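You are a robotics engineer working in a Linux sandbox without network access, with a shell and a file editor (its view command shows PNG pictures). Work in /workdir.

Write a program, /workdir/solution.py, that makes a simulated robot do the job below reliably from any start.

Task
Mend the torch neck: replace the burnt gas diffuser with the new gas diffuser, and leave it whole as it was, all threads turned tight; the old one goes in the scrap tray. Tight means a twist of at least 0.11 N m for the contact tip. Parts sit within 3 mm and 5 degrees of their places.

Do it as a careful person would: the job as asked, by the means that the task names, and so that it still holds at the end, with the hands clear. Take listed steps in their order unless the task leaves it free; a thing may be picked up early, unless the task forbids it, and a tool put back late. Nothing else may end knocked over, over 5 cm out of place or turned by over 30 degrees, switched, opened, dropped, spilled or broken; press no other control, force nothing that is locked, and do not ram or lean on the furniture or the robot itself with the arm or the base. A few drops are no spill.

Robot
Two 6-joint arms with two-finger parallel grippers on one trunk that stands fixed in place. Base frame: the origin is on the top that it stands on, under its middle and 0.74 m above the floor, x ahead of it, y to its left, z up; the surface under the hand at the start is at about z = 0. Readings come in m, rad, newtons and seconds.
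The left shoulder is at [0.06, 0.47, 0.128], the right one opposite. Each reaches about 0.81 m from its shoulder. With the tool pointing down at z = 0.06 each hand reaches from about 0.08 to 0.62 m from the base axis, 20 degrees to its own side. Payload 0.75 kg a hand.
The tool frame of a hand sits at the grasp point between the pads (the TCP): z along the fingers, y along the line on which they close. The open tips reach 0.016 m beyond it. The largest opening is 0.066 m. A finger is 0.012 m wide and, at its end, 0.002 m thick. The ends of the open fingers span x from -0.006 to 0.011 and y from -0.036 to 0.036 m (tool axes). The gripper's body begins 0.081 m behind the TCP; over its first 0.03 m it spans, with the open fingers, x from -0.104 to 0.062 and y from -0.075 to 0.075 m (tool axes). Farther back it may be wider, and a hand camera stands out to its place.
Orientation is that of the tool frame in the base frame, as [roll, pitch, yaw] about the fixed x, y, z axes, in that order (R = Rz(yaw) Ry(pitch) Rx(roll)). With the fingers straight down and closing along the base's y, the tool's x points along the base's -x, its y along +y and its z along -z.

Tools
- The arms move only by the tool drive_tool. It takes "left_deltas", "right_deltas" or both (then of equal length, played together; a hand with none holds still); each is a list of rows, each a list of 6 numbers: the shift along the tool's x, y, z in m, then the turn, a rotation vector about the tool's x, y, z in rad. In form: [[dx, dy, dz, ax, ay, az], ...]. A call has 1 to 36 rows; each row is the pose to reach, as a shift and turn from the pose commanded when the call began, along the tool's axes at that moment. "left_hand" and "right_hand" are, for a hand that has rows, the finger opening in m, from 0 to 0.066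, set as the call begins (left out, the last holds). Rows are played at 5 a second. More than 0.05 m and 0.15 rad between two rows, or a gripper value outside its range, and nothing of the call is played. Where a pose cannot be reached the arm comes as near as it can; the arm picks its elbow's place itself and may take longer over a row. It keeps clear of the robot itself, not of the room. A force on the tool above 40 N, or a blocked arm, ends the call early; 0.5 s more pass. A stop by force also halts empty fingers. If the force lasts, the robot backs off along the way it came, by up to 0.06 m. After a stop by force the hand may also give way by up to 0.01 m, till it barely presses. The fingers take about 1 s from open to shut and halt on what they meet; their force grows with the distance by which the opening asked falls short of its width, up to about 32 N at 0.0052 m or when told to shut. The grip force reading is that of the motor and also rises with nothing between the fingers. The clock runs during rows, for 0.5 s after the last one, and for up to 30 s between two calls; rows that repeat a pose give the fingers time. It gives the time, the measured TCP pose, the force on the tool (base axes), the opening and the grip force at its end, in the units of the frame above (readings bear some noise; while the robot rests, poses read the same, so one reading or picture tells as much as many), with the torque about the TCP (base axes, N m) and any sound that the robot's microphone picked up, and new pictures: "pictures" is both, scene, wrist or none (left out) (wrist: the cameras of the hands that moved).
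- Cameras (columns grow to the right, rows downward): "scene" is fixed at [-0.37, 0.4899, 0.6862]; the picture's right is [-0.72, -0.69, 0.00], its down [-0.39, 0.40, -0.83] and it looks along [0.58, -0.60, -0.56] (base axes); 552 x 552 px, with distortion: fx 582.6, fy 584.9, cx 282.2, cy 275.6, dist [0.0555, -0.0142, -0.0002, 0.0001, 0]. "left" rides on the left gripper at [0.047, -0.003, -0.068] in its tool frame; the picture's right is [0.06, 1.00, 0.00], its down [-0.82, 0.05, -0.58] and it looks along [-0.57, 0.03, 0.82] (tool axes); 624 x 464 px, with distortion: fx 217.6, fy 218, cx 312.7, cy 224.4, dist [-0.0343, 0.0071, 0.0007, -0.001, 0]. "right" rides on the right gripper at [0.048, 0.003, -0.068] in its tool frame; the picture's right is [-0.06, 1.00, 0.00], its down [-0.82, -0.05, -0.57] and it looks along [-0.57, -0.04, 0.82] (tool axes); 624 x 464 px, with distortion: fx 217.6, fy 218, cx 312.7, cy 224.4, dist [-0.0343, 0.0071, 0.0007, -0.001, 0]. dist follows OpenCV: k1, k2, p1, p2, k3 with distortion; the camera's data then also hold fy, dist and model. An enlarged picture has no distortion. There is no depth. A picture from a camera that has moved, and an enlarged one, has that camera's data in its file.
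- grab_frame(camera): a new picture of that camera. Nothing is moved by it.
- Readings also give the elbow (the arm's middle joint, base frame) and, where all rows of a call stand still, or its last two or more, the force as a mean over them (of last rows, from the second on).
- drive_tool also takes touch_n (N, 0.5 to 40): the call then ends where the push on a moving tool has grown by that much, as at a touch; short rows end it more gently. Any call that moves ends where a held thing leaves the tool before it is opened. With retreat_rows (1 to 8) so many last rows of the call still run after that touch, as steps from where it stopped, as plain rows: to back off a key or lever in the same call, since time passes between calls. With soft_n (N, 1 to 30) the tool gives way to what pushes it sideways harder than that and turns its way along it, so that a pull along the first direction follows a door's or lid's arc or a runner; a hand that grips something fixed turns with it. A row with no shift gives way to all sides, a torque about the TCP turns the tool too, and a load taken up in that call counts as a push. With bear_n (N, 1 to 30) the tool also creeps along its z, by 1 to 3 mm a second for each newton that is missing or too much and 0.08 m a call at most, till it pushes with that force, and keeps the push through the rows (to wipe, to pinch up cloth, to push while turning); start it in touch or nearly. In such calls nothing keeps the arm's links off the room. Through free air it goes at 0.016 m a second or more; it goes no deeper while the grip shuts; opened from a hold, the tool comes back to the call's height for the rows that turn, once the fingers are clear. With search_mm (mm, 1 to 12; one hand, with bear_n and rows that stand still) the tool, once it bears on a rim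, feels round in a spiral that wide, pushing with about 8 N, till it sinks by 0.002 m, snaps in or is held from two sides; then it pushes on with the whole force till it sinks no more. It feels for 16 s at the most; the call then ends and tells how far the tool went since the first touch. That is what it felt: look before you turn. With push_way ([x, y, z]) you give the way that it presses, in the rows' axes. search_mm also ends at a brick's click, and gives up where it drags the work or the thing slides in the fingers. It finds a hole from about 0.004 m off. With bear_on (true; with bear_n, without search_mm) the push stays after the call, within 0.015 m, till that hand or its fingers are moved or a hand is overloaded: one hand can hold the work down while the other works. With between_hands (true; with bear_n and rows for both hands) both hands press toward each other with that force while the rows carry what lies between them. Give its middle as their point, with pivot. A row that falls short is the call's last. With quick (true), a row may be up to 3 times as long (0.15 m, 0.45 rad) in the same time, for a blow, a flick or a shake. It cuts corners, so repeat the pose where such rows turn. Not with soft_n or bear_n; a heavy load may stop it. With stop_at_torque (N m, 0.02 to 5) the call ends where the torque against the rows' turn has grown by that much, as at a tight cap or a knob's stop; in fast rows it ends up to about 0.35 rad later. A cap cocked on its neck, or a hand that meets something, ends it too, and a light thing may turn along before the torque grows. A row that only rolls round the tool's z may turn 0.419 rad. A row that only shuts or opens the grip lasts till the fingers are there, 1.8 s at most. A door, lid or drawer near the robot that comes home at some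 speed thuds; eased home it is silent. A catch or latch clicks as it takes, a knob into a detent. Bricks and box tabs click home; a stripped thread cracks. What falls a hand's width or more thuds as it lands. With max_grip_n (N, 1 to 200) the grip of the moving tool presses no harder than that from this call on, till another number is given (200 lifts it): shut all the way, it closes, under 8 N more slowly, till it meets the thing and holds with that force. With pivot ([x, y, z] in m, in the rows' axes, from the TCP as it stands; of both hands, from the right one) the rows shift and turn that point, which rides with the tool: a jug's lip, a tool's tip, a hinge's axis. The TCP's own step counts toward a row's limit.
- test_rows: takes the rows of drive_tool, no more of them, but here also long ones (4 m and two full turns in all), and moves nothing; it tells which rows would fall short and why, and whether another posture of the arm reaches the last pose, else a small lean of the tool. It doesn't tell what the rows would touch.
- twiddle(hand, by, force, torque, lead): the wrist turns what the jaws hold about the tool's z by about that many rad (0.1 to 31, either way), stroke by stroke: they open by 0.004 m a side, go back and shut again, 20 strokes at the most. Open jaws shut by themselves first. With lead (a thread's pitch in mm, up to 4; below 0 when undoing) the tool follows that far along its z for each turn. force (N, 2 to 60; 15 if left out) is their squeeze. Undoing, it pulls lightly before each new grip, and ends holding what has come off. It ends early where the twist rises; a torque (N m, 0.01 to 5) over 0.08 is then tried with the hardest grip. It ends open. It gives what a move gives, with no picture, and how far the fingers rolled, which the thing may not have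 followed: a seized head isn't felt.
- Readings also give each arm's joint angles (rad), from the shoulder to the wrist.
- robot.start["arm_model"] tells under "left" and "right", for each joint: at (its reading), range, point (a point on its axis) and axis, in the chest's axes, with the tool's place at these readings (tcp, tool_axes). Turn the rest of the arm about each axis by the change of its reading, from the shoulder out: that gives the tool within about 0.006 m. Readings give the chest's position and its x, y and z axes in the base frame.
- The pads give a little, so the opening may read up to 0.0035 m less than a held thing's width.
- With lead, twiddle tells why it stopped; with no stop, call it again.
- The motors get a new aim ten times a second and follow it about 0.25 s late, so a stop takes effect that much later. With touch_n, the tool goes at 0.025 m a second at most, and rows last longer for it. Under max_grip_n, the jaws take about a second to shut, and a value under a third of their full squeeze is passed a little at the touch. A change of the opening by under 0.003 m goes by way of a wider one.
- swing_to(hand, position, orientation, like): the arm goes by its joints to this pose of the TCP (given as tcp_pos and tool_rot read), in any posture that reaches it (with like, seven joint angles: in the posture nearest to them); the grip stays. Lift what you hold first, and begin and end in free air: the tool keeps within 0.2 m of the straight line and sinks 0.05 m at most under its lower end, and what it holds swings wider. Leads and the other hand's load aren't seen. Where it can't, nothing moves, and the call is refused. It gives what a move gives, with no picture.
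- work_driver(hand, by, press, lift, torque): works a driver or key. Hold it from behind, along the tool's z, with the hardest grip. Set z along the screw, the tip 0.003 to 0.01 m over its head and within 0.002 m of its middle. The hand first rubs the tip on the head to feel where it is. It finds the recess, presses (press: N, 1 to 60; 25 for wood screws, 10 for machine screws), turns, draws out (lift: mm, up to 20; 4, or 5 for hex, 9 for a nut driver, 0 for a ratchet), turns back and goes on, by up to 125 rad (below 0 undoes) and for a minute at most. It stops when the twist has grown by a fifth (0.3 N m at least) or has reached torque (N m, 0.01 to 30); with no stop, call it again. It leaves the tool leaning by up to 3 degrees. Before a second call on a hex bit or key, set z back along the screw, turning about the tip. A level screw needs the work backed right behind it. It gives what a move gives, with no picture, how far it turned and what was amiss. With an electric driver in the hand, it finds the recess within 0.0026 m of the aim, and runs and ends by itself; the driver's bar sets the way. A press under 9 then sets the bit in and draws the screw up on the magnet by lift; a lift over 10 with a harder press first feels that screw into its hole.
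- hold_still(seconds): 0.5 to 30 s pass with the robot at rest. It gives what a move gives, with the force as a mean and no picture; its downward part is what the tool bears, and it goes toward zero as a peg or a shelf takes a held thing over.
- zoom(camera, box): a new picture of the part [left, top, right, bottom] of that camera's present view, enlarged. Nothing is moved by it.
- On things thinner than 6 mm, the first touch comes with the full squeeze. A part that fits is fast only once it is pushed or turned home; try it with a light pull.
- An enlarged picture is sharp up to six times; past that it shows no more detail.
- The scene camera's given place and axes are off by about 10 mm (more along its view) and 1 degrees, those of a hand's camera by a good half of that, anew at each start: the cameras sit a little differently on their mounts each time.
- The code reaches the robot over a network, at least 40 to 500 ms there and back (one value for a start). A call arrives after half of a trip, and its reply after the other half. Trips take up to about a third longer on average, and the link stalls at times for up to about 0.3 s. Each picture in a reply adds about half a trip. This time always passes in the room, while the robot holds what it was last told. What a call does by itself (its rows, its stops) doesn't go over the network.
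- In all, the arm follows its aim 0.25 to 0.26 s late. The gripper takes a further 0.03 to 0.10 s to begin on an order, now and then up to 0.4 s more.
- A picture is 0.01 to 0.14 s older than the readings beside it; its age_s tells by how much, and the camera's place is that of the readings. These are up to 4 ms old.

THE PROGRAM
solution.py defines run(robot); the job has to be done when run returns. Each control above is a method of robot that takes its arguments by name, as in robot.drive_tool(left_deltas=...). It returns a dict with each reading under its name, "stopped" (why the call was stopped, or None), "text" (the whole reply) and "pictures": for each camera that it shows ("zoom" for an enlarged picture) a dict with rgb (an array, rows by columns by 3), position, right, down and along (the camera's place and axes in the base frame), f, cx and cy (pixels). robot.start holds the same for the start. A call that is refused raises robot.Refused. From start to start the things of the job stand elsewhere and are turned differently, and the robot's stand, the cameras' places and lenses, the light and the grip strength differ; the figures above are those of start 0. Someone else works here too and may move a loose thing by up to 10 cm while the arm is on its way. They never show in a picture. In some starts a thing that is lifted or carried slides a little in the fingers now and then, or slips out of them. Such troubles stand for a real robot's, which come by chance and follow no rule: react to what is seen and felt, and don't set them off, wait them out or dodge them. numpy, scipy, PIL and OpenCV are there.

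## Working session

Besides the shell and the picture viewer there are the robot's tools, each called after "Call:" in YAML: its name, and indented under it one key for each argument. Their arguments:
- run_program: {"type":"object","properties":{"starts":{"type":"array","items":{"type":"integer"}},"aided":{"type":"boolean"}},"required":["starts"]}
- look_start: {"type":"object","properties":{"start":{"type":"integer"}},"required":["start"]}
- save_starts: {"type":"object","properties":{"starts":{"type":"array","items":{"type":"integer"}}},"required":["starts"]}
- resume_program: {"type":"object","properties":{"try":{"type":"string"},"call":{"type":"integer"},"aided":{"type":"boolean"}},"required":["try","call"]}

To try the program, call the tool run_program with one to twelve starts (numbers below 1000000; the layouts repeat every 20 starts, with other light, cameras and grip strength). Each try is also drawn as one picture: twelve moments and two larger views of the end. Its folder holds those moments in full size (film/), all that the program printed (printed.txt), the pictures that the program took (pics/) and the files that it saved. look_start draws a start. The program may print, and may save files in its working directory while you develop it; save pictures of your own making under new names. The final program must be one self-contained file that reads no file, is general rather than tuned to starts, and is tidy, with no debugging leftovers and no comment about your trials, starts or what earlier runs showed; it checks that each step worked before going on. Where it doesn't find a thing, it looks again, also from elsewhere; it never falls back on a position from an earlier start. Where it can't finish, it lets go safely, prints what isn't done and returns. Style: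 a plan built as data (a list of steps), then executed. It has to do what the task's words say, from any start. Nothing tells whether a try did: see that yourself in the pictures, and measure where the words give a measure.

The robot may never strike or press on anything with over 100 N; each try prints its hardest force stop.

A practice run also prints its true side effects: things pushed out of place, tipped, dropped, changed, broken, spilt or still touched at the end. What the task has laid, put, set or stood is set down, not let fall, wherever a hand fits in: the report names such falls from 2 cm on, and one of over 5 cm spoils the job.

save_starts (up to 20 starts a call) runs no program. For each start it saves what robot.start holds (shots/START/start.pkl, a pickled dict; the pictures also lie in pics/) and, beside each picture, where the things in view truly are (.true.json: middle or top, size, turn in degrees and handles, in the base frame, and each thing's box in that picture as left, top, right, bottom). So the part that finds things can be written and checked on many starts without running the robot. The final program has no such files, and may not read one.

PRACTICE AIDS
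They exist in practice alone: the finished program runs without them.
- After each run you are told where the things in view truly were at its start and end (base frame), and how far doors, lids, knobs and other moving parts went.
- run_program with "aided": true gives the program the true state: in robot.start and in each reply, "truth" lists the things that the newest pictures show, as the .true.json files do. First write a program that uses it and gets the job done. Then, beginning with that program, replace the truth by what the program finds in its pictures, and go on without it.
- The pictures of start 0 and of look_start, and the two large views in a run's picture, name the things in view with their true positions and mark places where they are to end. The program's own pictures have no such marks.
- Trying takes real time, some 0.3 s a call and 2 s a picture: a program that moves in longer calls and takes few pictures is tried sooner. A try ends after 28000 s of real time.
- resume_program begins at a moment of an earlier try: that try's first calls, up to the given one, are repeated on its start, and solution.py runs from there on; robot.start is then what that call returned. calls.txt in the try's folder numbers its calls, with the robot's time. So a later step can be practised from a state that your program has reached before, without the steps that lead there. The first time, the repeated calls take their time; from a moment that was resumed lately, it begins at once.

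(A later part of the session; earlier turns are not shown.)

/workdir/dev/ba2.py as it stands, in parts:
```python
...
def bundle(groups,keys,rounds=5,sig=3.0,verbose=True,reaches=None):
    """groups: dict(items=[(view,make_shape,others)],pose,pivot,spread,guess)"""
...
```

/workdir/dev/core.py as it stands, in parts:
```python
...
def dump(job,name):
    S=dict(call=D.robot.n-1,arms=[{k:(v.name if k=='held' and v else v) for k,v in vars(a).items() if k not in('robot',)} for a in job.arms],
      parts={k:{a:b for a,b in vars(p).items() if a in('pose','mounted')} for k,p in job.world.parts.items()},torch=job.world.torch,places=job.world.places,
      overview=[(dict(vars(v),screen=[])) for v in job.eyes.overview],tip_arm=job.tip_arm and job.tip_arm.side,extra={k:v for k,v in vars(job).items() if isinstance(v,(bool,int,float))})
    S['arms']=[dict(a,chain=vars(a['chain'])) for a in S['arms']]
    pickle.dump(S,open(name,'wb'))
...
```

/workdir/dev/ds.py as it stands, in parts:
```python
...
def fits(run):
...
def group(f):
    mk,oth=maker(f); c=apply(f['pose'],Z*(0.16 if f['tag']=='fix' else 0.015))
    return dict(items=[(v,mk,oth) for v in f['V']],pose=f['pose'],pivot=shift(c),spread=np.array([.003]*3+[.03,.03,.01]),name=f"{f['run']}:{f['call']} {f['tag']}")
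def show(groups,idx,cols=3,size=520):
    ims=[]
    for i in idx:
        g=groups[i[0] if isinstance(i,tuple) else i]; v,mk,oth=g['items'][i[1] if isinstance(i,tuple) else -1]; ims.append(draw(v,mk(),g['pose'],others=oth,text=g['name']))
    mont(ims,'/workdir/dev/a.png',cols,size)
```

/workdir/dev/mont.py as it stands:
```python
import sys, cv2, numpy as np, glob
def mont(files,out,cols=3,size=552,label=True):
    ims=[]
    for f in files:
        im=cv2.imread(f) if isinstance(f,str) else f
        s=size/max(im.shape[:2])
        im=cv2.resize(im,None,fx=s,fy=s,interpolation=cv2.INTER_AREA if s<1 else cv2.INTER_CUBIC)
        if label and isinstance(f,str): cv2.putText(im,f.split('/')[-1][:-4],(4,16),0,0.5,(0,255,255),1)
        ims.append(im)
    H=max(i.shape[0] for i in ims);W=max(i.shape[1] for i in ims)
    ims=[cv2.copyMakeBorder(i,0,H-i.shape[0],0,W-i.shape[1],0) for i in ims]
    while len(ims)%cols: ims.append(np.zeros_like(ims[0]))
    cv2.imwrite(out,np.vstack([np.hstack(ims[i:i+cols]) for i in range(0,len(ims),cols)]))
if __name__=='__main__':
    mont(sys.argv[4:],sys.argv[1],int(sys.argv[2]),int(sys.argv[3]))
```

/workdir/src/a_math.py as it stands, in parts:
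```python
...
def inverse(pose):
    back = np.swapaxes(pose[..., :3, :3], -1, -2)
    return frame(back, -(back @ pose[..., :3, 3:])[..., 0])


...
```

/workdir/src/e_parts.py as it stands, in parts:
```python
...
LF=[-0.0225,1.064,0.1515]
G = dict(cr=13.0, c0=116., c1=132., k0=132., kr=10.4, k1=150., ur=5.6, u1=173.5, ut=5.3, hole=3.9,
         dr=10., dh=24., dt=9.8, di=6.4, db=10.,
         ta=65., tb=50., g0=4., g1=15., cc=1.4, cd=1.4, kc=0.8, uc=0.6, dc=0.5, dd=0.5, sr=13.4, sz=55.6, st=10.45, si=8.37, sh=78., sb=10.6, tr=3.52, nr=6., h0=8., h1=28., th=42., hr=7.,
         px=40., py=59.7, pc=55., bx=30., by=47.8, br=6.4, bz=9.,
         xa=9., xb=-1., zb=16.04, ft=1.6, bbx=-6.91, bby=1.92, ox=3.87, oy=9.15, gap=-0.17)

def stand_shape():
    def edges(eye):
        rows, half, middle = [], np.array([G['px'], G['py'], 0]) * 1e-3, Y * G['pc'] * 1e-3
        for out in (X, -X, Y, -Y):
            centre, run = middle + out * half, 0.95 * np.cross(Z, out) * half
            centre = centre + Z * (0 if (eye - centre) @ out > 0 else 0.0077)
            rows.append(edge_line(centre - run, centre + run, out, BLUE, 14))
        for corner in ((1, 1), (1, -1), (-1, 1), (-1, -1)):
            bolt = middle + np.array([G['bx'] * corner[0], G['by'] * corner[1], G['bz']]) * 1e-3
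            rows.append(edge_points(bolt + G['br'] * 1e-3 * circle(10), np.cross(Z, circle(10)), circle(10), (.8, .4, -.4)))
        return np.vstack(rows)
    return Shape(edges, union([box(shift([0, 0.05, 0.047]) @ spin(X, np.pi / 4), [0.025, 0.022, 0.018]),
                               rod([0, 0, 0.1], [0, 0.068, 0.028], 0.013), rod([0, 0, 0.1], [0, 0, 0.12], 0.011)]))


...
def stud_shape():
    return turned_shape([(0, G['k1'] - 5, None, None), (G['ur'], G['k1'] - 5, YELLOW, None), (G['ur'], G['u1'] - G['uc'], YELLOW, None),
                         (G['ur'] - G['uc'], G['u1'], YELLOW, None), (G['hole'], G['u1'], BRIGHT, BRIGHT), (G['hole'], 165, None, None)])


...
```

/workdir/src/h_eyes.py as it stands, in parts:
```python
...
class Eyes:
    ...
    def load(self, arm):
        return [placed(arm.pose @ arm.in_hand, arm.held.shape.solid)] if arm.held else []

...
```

View /workdir/dev/a.png

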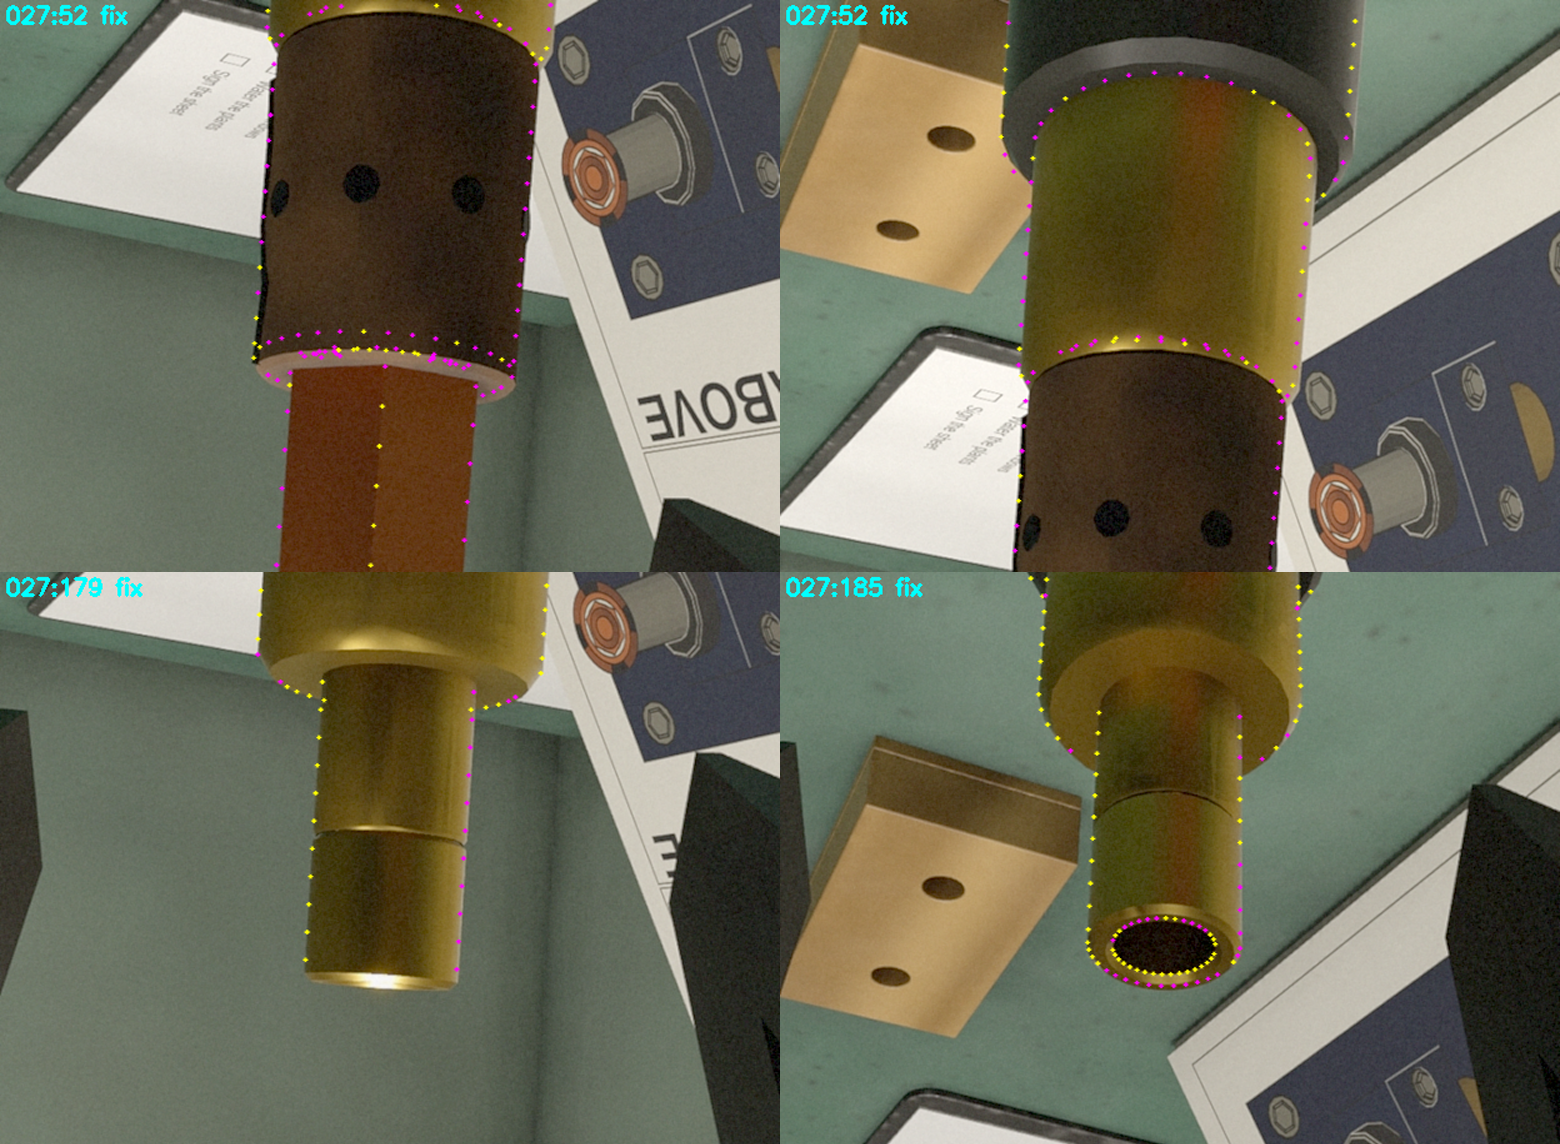

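```bash
cd /workdir/dev; python - <<'E'
import re
s=open('../src/e_parts.py').read()
s=s.replace("""(G['ur'] - G['uc'], G['u1'], YELLOW, None), (G['hole'], G['u1'], BRIGHT, BRIGHT), (G['hole'], 165, None, None)])""","""(G['ur'] - G['uc'], G['u1'], YELLOW, None), (G['hole'] + 0.5, G['u1'], BRIGHT, None),
                         (G['hole'], G['u2'], BRIGHT, BRIGHT), (G['hole'], 165, None, None)])""")
a=s.index("G = dict("); b=s.index("def stand_shape")
exec(s[a:b]); G.update(cr=13.35,c0=116.1,c1=132.,cc=1.0,cd=1.0,k0=132.,kr=10.75,kc=1.5,ur=5.75,u1=173.,u2=172.4,uc=0.6,hole=3.88,dr=10.,dc=.5,nr=6.,tr=3.47)
s=s[:a]+"G = "+repr({k:round(float(v),2) for k,v in G.items()})+"\n\n\n"+s[b:]
open('../src/e_parts.py','w').write(s)
E
cat >> ds.py <<'E'
def refit(g,spread=(.002,.02)):
    vs=[it[0] for it in g['items']]; k=min(1,len(vs)-1)
    ft=Fit([vs[k]]+vs[:k]+vs[k+1:],g['items'][0][1](),g['pose'],g['pivot'],[spread[0]]*3+[spread[1]]*2+[.005],g['items'][0][2]); g['pose']=ft.pose; g['sup']=ft.support; return g
def saveG():
    s=open('/workdir/src/e_parts.py').read(); a=s.index("G = {"); b=s.index("def stand_shape")
    open('/workdir/src/e_parts.py','w').write(s[:a]+"G = "+repr({k:round(float(v),2) for k,v in G.items()})+"\n\n\n"+s[b:])
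E
cat > t.py <<'E'
from ds import *
F=[f for r in('021','027','023') for f in fits(r)]
gs=[refit(group(f)) for f in F if (f['tag']=='grip' and 'diffuser' in f['held']) or 'diffuser' in f['tag']]
print([round(g['sup'],2) for g in gs]); gs=[g for g in gs if g['sup']>.4]
bundle(gs,['dr','dc','di','dd'],rounds=4,sig=0.5,reaches=[5,4,3,2])
hs=[refit(group(f)) for f in F if (f['tag']=='grip' and 'shroud' in f['held']) or 'shroud' in f['tag'] or (f['tag']=='fix' and f['state']['shroud'][0])]
print([round(g['sup'],2) for g in hs])
bundle(hs,['sr','g0','g1','sz','st','si'],rounds=4,sig=1,reaches=[8,5,3,2])
allg=gs+hs; n={g['name'].split()[0]:i for i,g in enumerate(allg)}
pickle.dump(G,open('G1.pkl','wb'))
show(allg,[n[k] for k in ('023:160','023:172','027:162','021:29','021:35','021:47')],3,520)
E
python t.py
```

```text
[np.float64(0.88), np.float64(0.59), np.float64(0.62), np.float64(0.66), np.float64(0.57), np.float64(0.63), np.float64(0.69), np.float64(0.68), np.float64(0.69), np.float64(0.84), np.float64(0.79), np.float64(0.78), np.float64(0.84), np.float64(0.86), np.float64(0.84), np.float64(0.79), np.float64(0.84), np.float64(0.84), np.float64(0.86), np.float64(0.85), np.float64(0.82)]
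0 med 0.15 in 0.883
1 med 0.156 in 0.889
2 med 0.148 in 0.919
3 med 0.143 in 0.942
dr=9.96, dc=0.57, di=6.50, dd=0.56
sd [0.03 0.03 0.02 0.03]
[np.float64(0.89), np.float64(0.8), np.float64(0.75), np.float64(0.75), np.float64(0.72)]
0 med 0.244 in 0.891
1 med 0.215 in 0.916
2 med 0.201 in 0.936
3 med 0.183 in 0.948
sr=13.48, g0=3.74, g1=15.53, sz=55.65, st=10.45, si=8.36
sd [0.04 0.09 0.11 0.46 0.07 0.07]
```

View /workdir/dev/a.png

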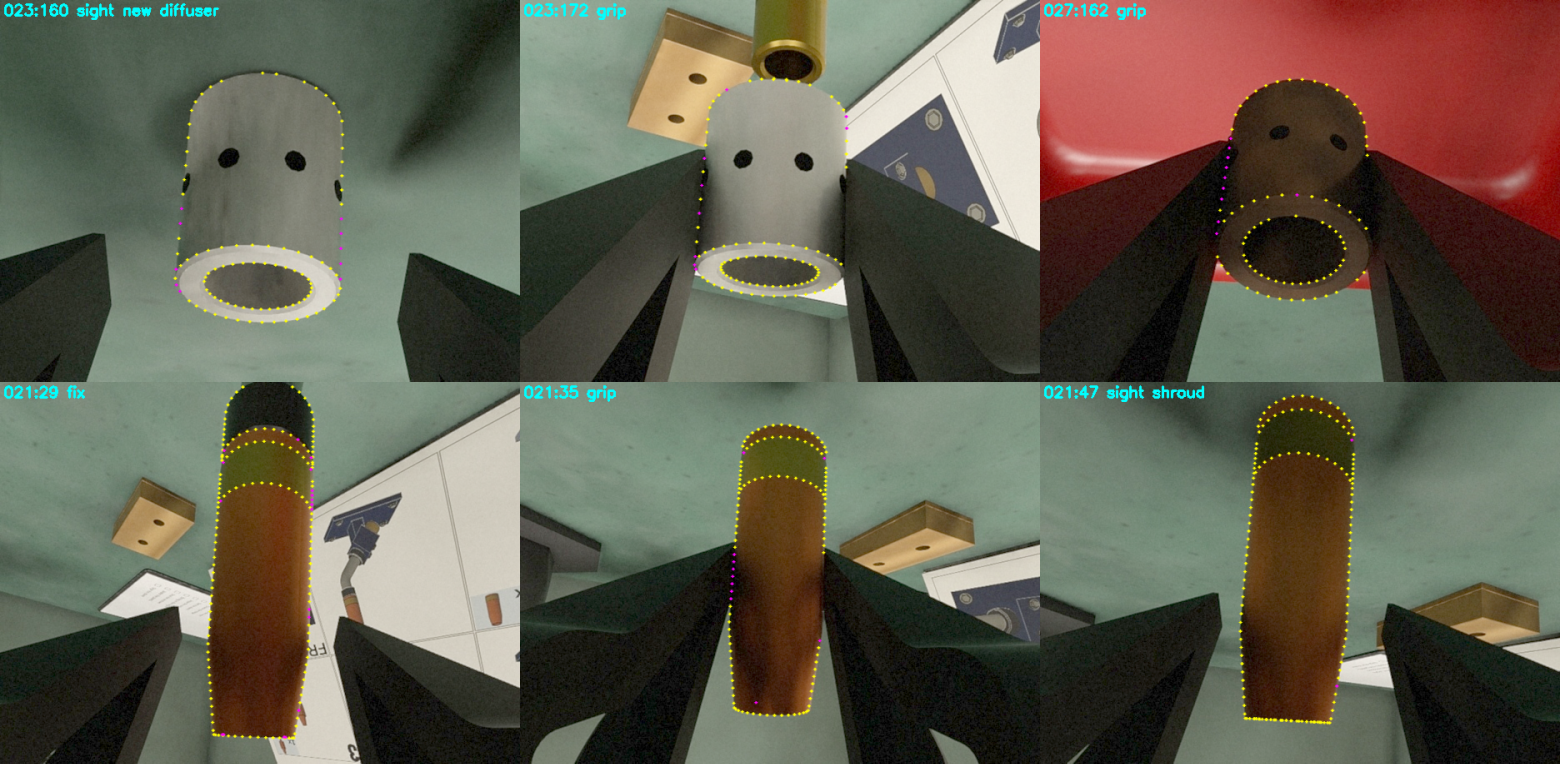

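```bash
cd /workdir/dev; python - <<'E'
from ds import *
G.update(pickle.load(open('G1.pkl','rb'))); G.update(dr=9.98,dc=.58,dd=.58); saveG()
E
cat > t.py <<'E'
from ds import *
# consistency: foot in the torch frame, from refitted grip and fix of the same moment
F=list(fits('023'))
for a,b in zip(F,F[1:]):
    if a['tag']=='grip' and b['tag']=='fix':
        ga,gb=refit(group(a)),refit(group(b)); rel=inverse(gb['pose'])@ga['pose']
        print(a['call'],(rel[:3,3]*1e3).round(1),np.degrees(rel[:2,2]).round(1),round(ga['sup'],2),round(gb['sup'],2),'in hand',(inverse(a['tool'])@ga['pose'])[:3,3]*1e3)
E
python t.py
```

```text
166 [  0.8   3.  199.2] [-0.2  0.1] 0.88 0.81 in hand [12.522  0.878 21.184]
172 [ -2.6   2.3 184.5] [ 0.6 -0.9] 0.85 0.66 in hand [13.383  0.694 21.845]
180 [ -2.1   1.3 172.6] [-0.2 -0.4] 0.86 0.79 in hand [12.971  0.53  21.33 ]
183 [ -2.    3.5 183.9] [ 0.3 -0.8] 0.85 0.71 in hand [12.468  0.933 20.823]
193 [ -1.9   2.  172.8] [-0.2 -0.3] 0.88 0.78 in hand [12.626  0.632 21.137]
196 [ -2.5   2.5 180.5] [ 0.7 -1.3] 0.88 0.66 in hand [12.538  0.447 21.349]
203 [ -0.6   0.8 173. ] [ 0.5 -1.4] 0.91 0.8 in hand [12.525  0.672 21.061]
206 [ -2.    2.4 181.2] [ 1.4 -2.1] 0.91 0.71 in hand [12.546  0.697 21.068]
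223 [ -0.5   0.9 150.1] [-0.5  0.1] 0.88 0.82 in hand [12.197  0.433 21.563]
```

```bash
cd /workdir; ls; ls src dev runs; wc -l src/*; cat dev/core.py; cat src/a_math.py src/b_arm.py
```

```text
dev
pics
runs
shots
solution.py
src
start0
dev:
G1.pkl
__pycache__
a.png
ba.py
ba2.py
core.py
corr.pkl
ctl0.py
ds.py
exp_side.py
fb.py
fits1.pkl
g1.py
g2.py
g3.py
g4.py
g5.py
g6.py
g7.py
kin.py
lib.py
m.py
m0.png
m12.png
m18.png
m6.png
mont.py
mounts.pkl
o.py
plot.py
pw.py
sv.py
t.py
tab.py
truths.pkl
v.py
vis0.py

runs:
002_start1
003_start0
004_start1
005_start1
006_start1
007_start1
008_start1
009_start1
010_start1
011_start1
012_start15
013_start1
014_start1
015_start1
016_start1
017_start0
017_start1
017_start2
017_start3
017_start4
017_start5
017_start6
017_start7
017_start8
017_start9
018_start10
018_start11
018_start12
018_start13
018_start14
018_start15
018_start16
018_start17
018_start18
018_start19
019_start1
020_start1
021_start2
022_start2
023_start2
024_start2
025_start2
026_start2
027_start2

src:
a_math.py
b_arm.py
c_solid.py
d_fit.py
e_parts.py
f_colour.py
g_world.py
h_eyes.py
i_skills.py
   74 src/a_math.py
  192 src/b_arm.py
   49 src/c_solid.py
  240 src/d_fit.py
   95 src/e_parts.py
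   76 src/f_colour.py
  166 src/g_world.py
  167 src/h_eyes.py
  291 src/i_skills.py
 1350 total
import glob, sys, pickle, time
from lib import load, Log, SH, orient, azim, rpy, truth
from mont import mont
for _f in sorted(glob.glob('/workdir/src/[a-z]_*.py')): exec(compile(open(_f).read(),_f,'exec'))
np.set_printoptions(precision=3, suppress=True, linewidth=200)
def picture(view,k=1): return cv2.resize((255*(view.rgb[:,:,::-1]/255.)**0.6).astype('uint8'),None,fx=k,fy=k,interpolation=cv2.INTER_CUBIC)
def draw(view,shape,pose,k=1,im=None,others=(),text=''):
    im=picture(view,k) if im is None else im; o=Outline(view,shape,pose,others)
    if len(o.points):
        m,ok=o.match(2)
        for (u,v),g in zip((o.pixels+.5)*k-.5,ok&(abs(m)<1)): cv2.circle(im,(int(u*16),int(v*16)),20,(0,255,255) if g else (255,0,255),-1,cv2.LINE_AA,4)
    cv2.putText(im,text,(4,18),0,0.6,(255,255,0),2); return im
def pics(run):
    L=load(glob.glob(f'/workdir/runs/{run:03d}_*')[0]); return L
import os
class D: robot=None; n=0; moves=False; truth={}
def note(tag,arm,fit):
    D.n+=1; x=fit.x*fit.spread*np.r_[1e3,1e3,1e3,57.3,57.3,57.3]; call=D.robot.n-1 if D.robot else 0
    print(f'  [{call}] {tag} {arm.side[0] if arm else ""} sup {fit.support:.2f}/{fit.count} x',' '.join(f'{v:.1f}' for v in x))
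    if D.robot:
        os.makedirs('ov',exist_ok=True); v=fit.views[-1]
        cv2.imwrite(f'ov/{call:03d}_{D.n}.jpg',draw(v,fit.shapes[-1],fit.pose,others=fit.others,text=f'{call} {tag} {fit.support:.2f}'))
        with open('log/fits.pkl','ab') as f: pickle.dump(dict(call=call,tag=tag,side=arm and arm.side,pose=fit.pose,guess=fit.guess,views=[w.pose for w in fit.views],tool=arm and arm.pose,read=arm and arm.read,width=arm and arm.width,held=arm and arm.held and arm.held.name,in_hand=arm and arm.in_hand,support=fit.support,state=D.job and {k:(p.mounted,p.pose) for k,p in D.job.world.parts.items()},torch=D.job.world.torch),f)
def note_move(arm,before,q,last):
    if D.moves: print(f'     [{D.robot.n-1}] {arm.side[0]} to',arm.links(q)[2][:3,3]*1e3,'miss',np.round((arm.chain.tool(arm.q)-arm.chain.tool(q))[:3,3]*1e3,1),'dq',np.round((q-before)*1e3).astype(int),'err',np.round((arm.q-q)*1e3).astype(int),arm.stopped or '')
def dump(job,name):
    S=dict(call=D.robot.n-1,arms=[{k:(v.name if k=='held' and v else v) for k,v in vars(a).items() if k not in('robot',)} for a in job.arms],
      parts={k:{a:b for a,b in vars(p).items() if a in('pose','mounted')} for k,p in job.world.parts.items()},torch=job.world.torch,places=job.world.places,
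      overview=[(dict(vars(v),screen=[])) for v in job.eyes.overview],tip_arm=job.tip_arm and job.tip_arm.side,extra={k:v for k,v in vars(job).items() if isinstance(v,(bool,int,float))})
    S['arms']=[dict(a,chain=vars(a['chain'])) for a in S['arms']]
    pickle.dump(S,open(name,'wb'))
def undump(job,name):
    S=pickle.load(open(name,'rb'))
    for a,s in zip(job.arms,S['arms']):
        vars(a.chain).update(s.pop('chain')); vars(a).update(s); a.held=a.held and job.world.parts[a.held]
        if S['tip_arm']==a.side: job.tip_arm=a
    for k,p in S['parts'].items(): vars(job.world.parts[k]).update(p)
    job.world.torch,job.world.places=S['torch'],S['places']; vars(job).update(S['extra'])
    for d in S['overview']: v=View.__new__(View); vars(v).update(d); job.eyes.overview.append(v)
    D.robot.n=S['call']+1
def start(robot,state=None):
    if state:
        run=os.path.dirname(state); first=pickle.load(open(run+'/log/all.pkl','rb'))[3]
        for p in first['pictures'].values(): p['rgb']=cv2.imdecode(p['rgb'],1)[:,:,::-1].copy()
        class R:
            start=first; Refused=robot.Refused
            def __getattr__(s,n): return getattr(robot,n)
        D.robot=Log(R())
    else: D.robot=Log(robot)
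    D.job=Job(D.robot)
    if state: undump(D.job,state)
    return D.job
from functools import cached_property

import cv2
import numpy as np
from scipy.ndimage import gaussian_filter1d
from scipy.spatial.transform import Rotation

X, Y, Z = np.eye(3)
norm = np.linalg.norm


class Trouble(Exception):
    """A step could not be done."""


# ---------------------------------------------------------------- frames

def turn(vector):
    vector = np.array(vector, float)
    return Rotation.from_rotvec(vector.reshape(-1, 3)).as_matrix().reshape(vector.shape + (3,))


def turn_vector(rot):
    return Rotation.from_matrix(rot).as_rotvec()


def frame(rot=np.eye(3), at=(0, 0, 0)):
    rot, at = np.asarray(rot, float), np.asarray(at, float)
    out = np.zeros(np.broadcast_shapes(rot.shape[:-2], at.shape[:-1]) + (4, 4))
    out[..., :3, :3], out[..., :3, 3], out[..., 3, 3] = rot, at, 1
    return out


def shift(vector):
    return frame(at=vector)


def spin(axis, angle):
    return frame(turn(np.multiply.outer(angle, axis)))


def inverse(pose):
    back = np.swapaxes(pose[..., :3, :3], -1, -2)
    return frame(back, -(back @ pose[..., :3, 3:])[..., 0])


def apply(pose, points):
    return np.asarray(points, float) @ pose[:3, :3].T + pose[:3, 3]


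def as_row(pose):
    return np.r_[pose[:3, 3], turn_vector(pose[:3, :3])]


def from_row(row):
    return frame(turn(row[3:]), row[:3])


def unit(vector):
    return vector / (norm(vector, axis=-1, keepdims=True) + 1e-12)


def angle_between(a, b):
    return np.arctan2(norm(np.cross(a, b)), np.dot(a, b))


def align(a, b):
    """The shortest turn that takes direction a to direction b."""
    axis = np.cross(a, b) if norm(np.cross(a, b)) > 1e-9 else np.cross(a, a[[1, 2, 0]] + X)
    return turn(unit(axis) * angle_between(a, b))


def wrap(angle, period=2 * np.pi):
    return (angle + period / 2) % period - period / 2


# ---------------------------------------------------------------- arms

class Chain:
    """Kinematics of one arm. Joint angles count about +z and +y of the upright arm."""
    LOW = np.array([-2.9, -1.75, 0.1, -2.85, 0.3, -2.85])
    HIGH = np.array([2.9, 1.17, 3.0, 2.85, 2.1, 2.85])

    def __init__(self, model, chest):
        points = np.array(model['point'])
        self.shoulder = points[1] + chest
        elbow = turn(-model['at'][1] * np.array(model['axis'][1])) @ (points[3] - points[1])
        self.upper = np.array([norm(elbow[:2]), 0, elbow[2]])
        self.fore = norm(points[5] - points[3])
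        self.hand = norm(model['tcp'] - points[5])

    def links(self, q):
        """Frames of the upper arm, the forearm and the tool."""
        upper = shift(self.shoulder) @ spin(Z, q[..., 0]) @ spin(Y, q[..., 1])
        fore = upper @ shift(self.upper) @ spin(Y, q[..., 2])
        wrist = fore @ shift(Z * self.fore) @ spin(Z, q[..., 3]) @ spin(Y, q[..., 4])
        return upper, fore, wrist @ spin(Z, q[..., 5]) @ shift(Z * self.hand)

    def tool(self, q):
        return self.links(q)[2]

    def solve(self, pose):
        """Joint angles with the elbow up and the wrist bent forward."""
        wrist = pose[..., :3, 3] - self.hand * pose[..., :3, 2] - self.shoulder
        upper, crook = norm(self.upper), np.arctan2(self.upper[0], self.upper[2])
        cosine = (norm(wrist, axis=-1) ** 2 - upper ** 2 - self.fore ** 2) / (2 * upper * self.fore)
        bend = np.arccos(np.clip(cosine, -1, 1))
        lean = (np.arctan2(norm(wrist[..., :2], axis=-1), wrist[..., 2])
                - np.arctan2(self.fore * np.sin(bend), upper + self.fore * np.cos(bend)))
        waist = np.arctan2(wrist[..., 1], wrist[..., 0])
        rest = inverse(spin(Z, waist) @ spin(Y, lean + bend)) @ pose
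        return np.stack([waist, lean - crook, bend + crook,
                         np.arctan2(rest[..., 1, 2], rest[..., 0, 2]),
                         np.arccos(np.clip(rest[..., 2, 2], -1, 1)),
                         np.arctan2(rest[..., 2, 1], -rest[..., 2, 0])], -1)

    def ease(self, q):
        """How far (rad) a posture is from its nearest limit or from the stretched arm."""
        return np.minimum(np.minimum(q - self.LOW, self.HIGH - q).min(-1), q[..., 2] - 0.45)

    def jacobian(self, q, point):
        """Shift of a point of the tool and turn of the tool, for each joint."""
        here, near = self.tool(q), self.tool(q + 1e-5 * np.eye(6))
        return np.array([np.r_[apply(t, point) - apply(here, point), turn_vector(t[:3, :3] @ here[:3, :3].T)]
                         for t in near]).T / 1e-5


class Arm:
    """One arm with soft, sticking joints, and what the cameras have told about its errors."""

    def __init__(self, robot, side):
        self.robot, self.side, self.sign = robot, side, 1 if side == 'left' else -1
        self.chain = Chain(robot.start['arm_model'][side], np.array(robot.start['chest position']))
        self.offset = np.zeros(6)   # true joint angles less those read
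        self.base = np.eye(4)       # what these offsets do not explain, as a motion of the whole arm
        self.held = self.in_hand = None
        self.take(robot.start)
        self.aim = self.q.copy()    # joint angles last commanded
        self.given_mount = inverse(self.read) @ View(robot.start['pictures'][side]).pose
        self.mount = self.given_mount

    def take(self, reply):
        value = lambda name: np.array(reply[f'{self.side}_{name}'])
        self.read = frame(Rotation.from_euler('xyz', value('tool_rot')).as_matrix(), value('tcp_pos'))
        self.q = self.chain.solve(self.read)
        self.width, self.squeeze = float(value('width')), float(value('finger_force'))
        self.force, self.moment = value('wrist_force'), value('moment')
        self.stopped = reply.get('stopped')

    @property
    def pose(self):
        return self.links(self.q)[2]

    def links(self, q):
        return [self.base @ link for link in self.chain.links(q + self.offset)]

    def joints_for(self, pose):
        return self.chain.solve(inverse(self.base) @ pose) - self.offset

    def correct(self, motion):
        """Takes in that the tool is truly moved by this much from where it was believed to be."""
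        true = motion @ self.pose
        effect = self.chain.jacobian(self.q + self.offset, np.zeros(3))
        rest = np.diag(np.repeat([0.003, 0.008], 3) / 0.015) ** 2
        self.offset = self.offset + effect.T @ np.linalg.solve(effect @ effect.T + rest, self.miss(true, np.zeros(3)))
        self.base = true @ inverse(self.chain.tool(self.q + self.offset))

    def slack(self, q):
        """By how much the command has to lead each joint to move it down, and to move it up."""
        reach = self.chain.upper[2] * np.sin(q[1] + 0.2) + self.chain.fore * np.sin(q[1] + q[2])
        return (np.array([-0.001, -0.010 - 0.065 * reach, -0.016, -0.001, -0.002, -0.002]),
                np.array([0.001, -0.002, -0.004, 0.001, 0.002, 0.002]))

    def drive(self, rows, **options):
        """One call of drive_tool, with rows given as poses relative to the one commanded."""
        target = self.chain.tool(self.aim) @ rows[-1]
        deltas = [[float(v) for v in as_row(row)] for row in rows]
        if 'width' in options:
            options[f'{self.side}_hand'] = float(options.pop('width'))
        self.take(self.robot.drive_tool(**{f'{self.side}_deltas': deltas}, **options))
        self.aim = self.q.copy() if self.stopped else self.chain.solve(target)

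    def command(self, aims, **options):
        """Commands a list of postures, cut into rows of an easy pace."""
        aims, steps = [self.aim, *aims], []
        for a, b in zip(aims, aims[1:]):
            step = as_row(inverse(self.chain.tool(a)) @ self.chain.tool(b))
            count = int(max(norm(step[:3]) / 0.03, np.abs(b - a).sum() / 0.14)) + 1
            steps += list(np.linspace(a, b, count + 1)[1:])
        for first in range(0, len(steps), 35):
            rows = inverse(self.chain.tool(self.aim)) @ self.chain.tool(np.array(steps[first:first + 35]))
            self.drive([*rows, rows[-1]], **options)
            if self.stopped:
                return

    def follow(self, postures, free=True, **options):
        """Moves through postures, leading each joint by its slack."""
        before, lead, aims = self.q, self.aim - self.q, []
        for last, q in zip([self.q, *postures], postures):
            down, up = self.slack(q)
            share = np.clip(np.abs(q - last) / 0.002, 0, 1)
            lead = lead + share * (np.where(q > last, up, down) - lead)
            aims.append(q + lead)
        self.command(aims, **options)
        note_move(self, before, q, last) #dbg
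        if free and not self.stopped:
            self.learn_lead(before, q > last)

    def learn_lead(self, before, rising):
        """After a move in free air, a joint that has moved trails its command by just its slack."""
        down, up = self.slack(self.q)
        self.aim = self.q + np.where(np.abs(self.q - before) > 0.003, np.where(rising, up, down),
                                     np.clip(self.aim - self.q, down, up))

    def line(self, goal, step=0.01, **options):
        """Moves the tool straight to a pose."""
        start = self.pose
        way = as_row(inverse(start) @ goal)
        count = int(max(norm(way[:3]) / step, norm(way[3:]) / 0.1)) + 1
        self.follow([self.joints_for(start @ from_row(way * k / count)) for k in range(1, count + 1)], **options)

    def miss(self, goal, point):
        """What a point of the tool lacks of its place at the goal, and the turn that is lacking."""
        pose = self.pose
        return np.r_[apply(goal, point) - apply(pose, point), turn_vector(goal[:3, :3] @ pose[:3, :3].T)]

    def settle(self, goal, point=(0, 0, 0), across=0.0006, height=0.002, angle=0.012, tries=6):
        """Small corrections until a point of the tool is within these bounds of its place at the goal."""
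        bounds = np.array([across, across, height, angle, angle, angle])
        for _ in range(tries):
            miss = self.miss(goal, point) / bounds
            if max(norm(miss[:2]), abs(miss[2]), norm(miss[3:])) < 1:
                return
            effect = self.chain.jacobian(self.q, point) / bounds[:, None]
            others = np.delete(effect, 1, axis=1)
            change = np.linalg.lstsq(others, miss, rcond=1e-4)[0]
            if norm(others @ change - miss) < 0.5:
                change = np.insert(change, 1, 0)    # the stickiest joint, the shoulder, can stay
            else:
                change = np.linalg.lstsq(effect, miss, rcond=1e-4)[0]
            self.follow([self.q + change * (0.9 if norm(miss) > 3 else 0.6)])

    def lower(self, goal, point, step=0.003, push=0.004):
        """Feels its way down to a pose in short steps. Where it stalls, it leads by up to `push` more.
        Gives the height that is still lacking."""
        lead = step
        while True:
            before, lacking = self.q, -self.miss(goal, point)[2]
            if lacking < 0.0007:
                return lacking
            asked = min(lead, lacking + lead - step)
            target = self.joints_for(shift(Z * (lacking - asked)) @ goal)
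            self.follow([target], free=False)
            sunk = lacking + self.miss(goal, point)[2]
            if self.stopped or (sunk < 0.0007 and lead >= step + push):
                return lacking - sunk
            if sunk > 0.6 * asked:
                self.learn_lead(before, target > before)
            lead = step if sunk > 0.6 * asked else min(lead + 0.002, step + push)

    def relax(self):
        """Stops pushing on whatever the hand touches."""
        self.command([self.q + np.mean(self.slack(self.q), axis=0)])

    def fingers(self, width, **options):
        self.drive([np.eye(4)], width=width, **options)
```

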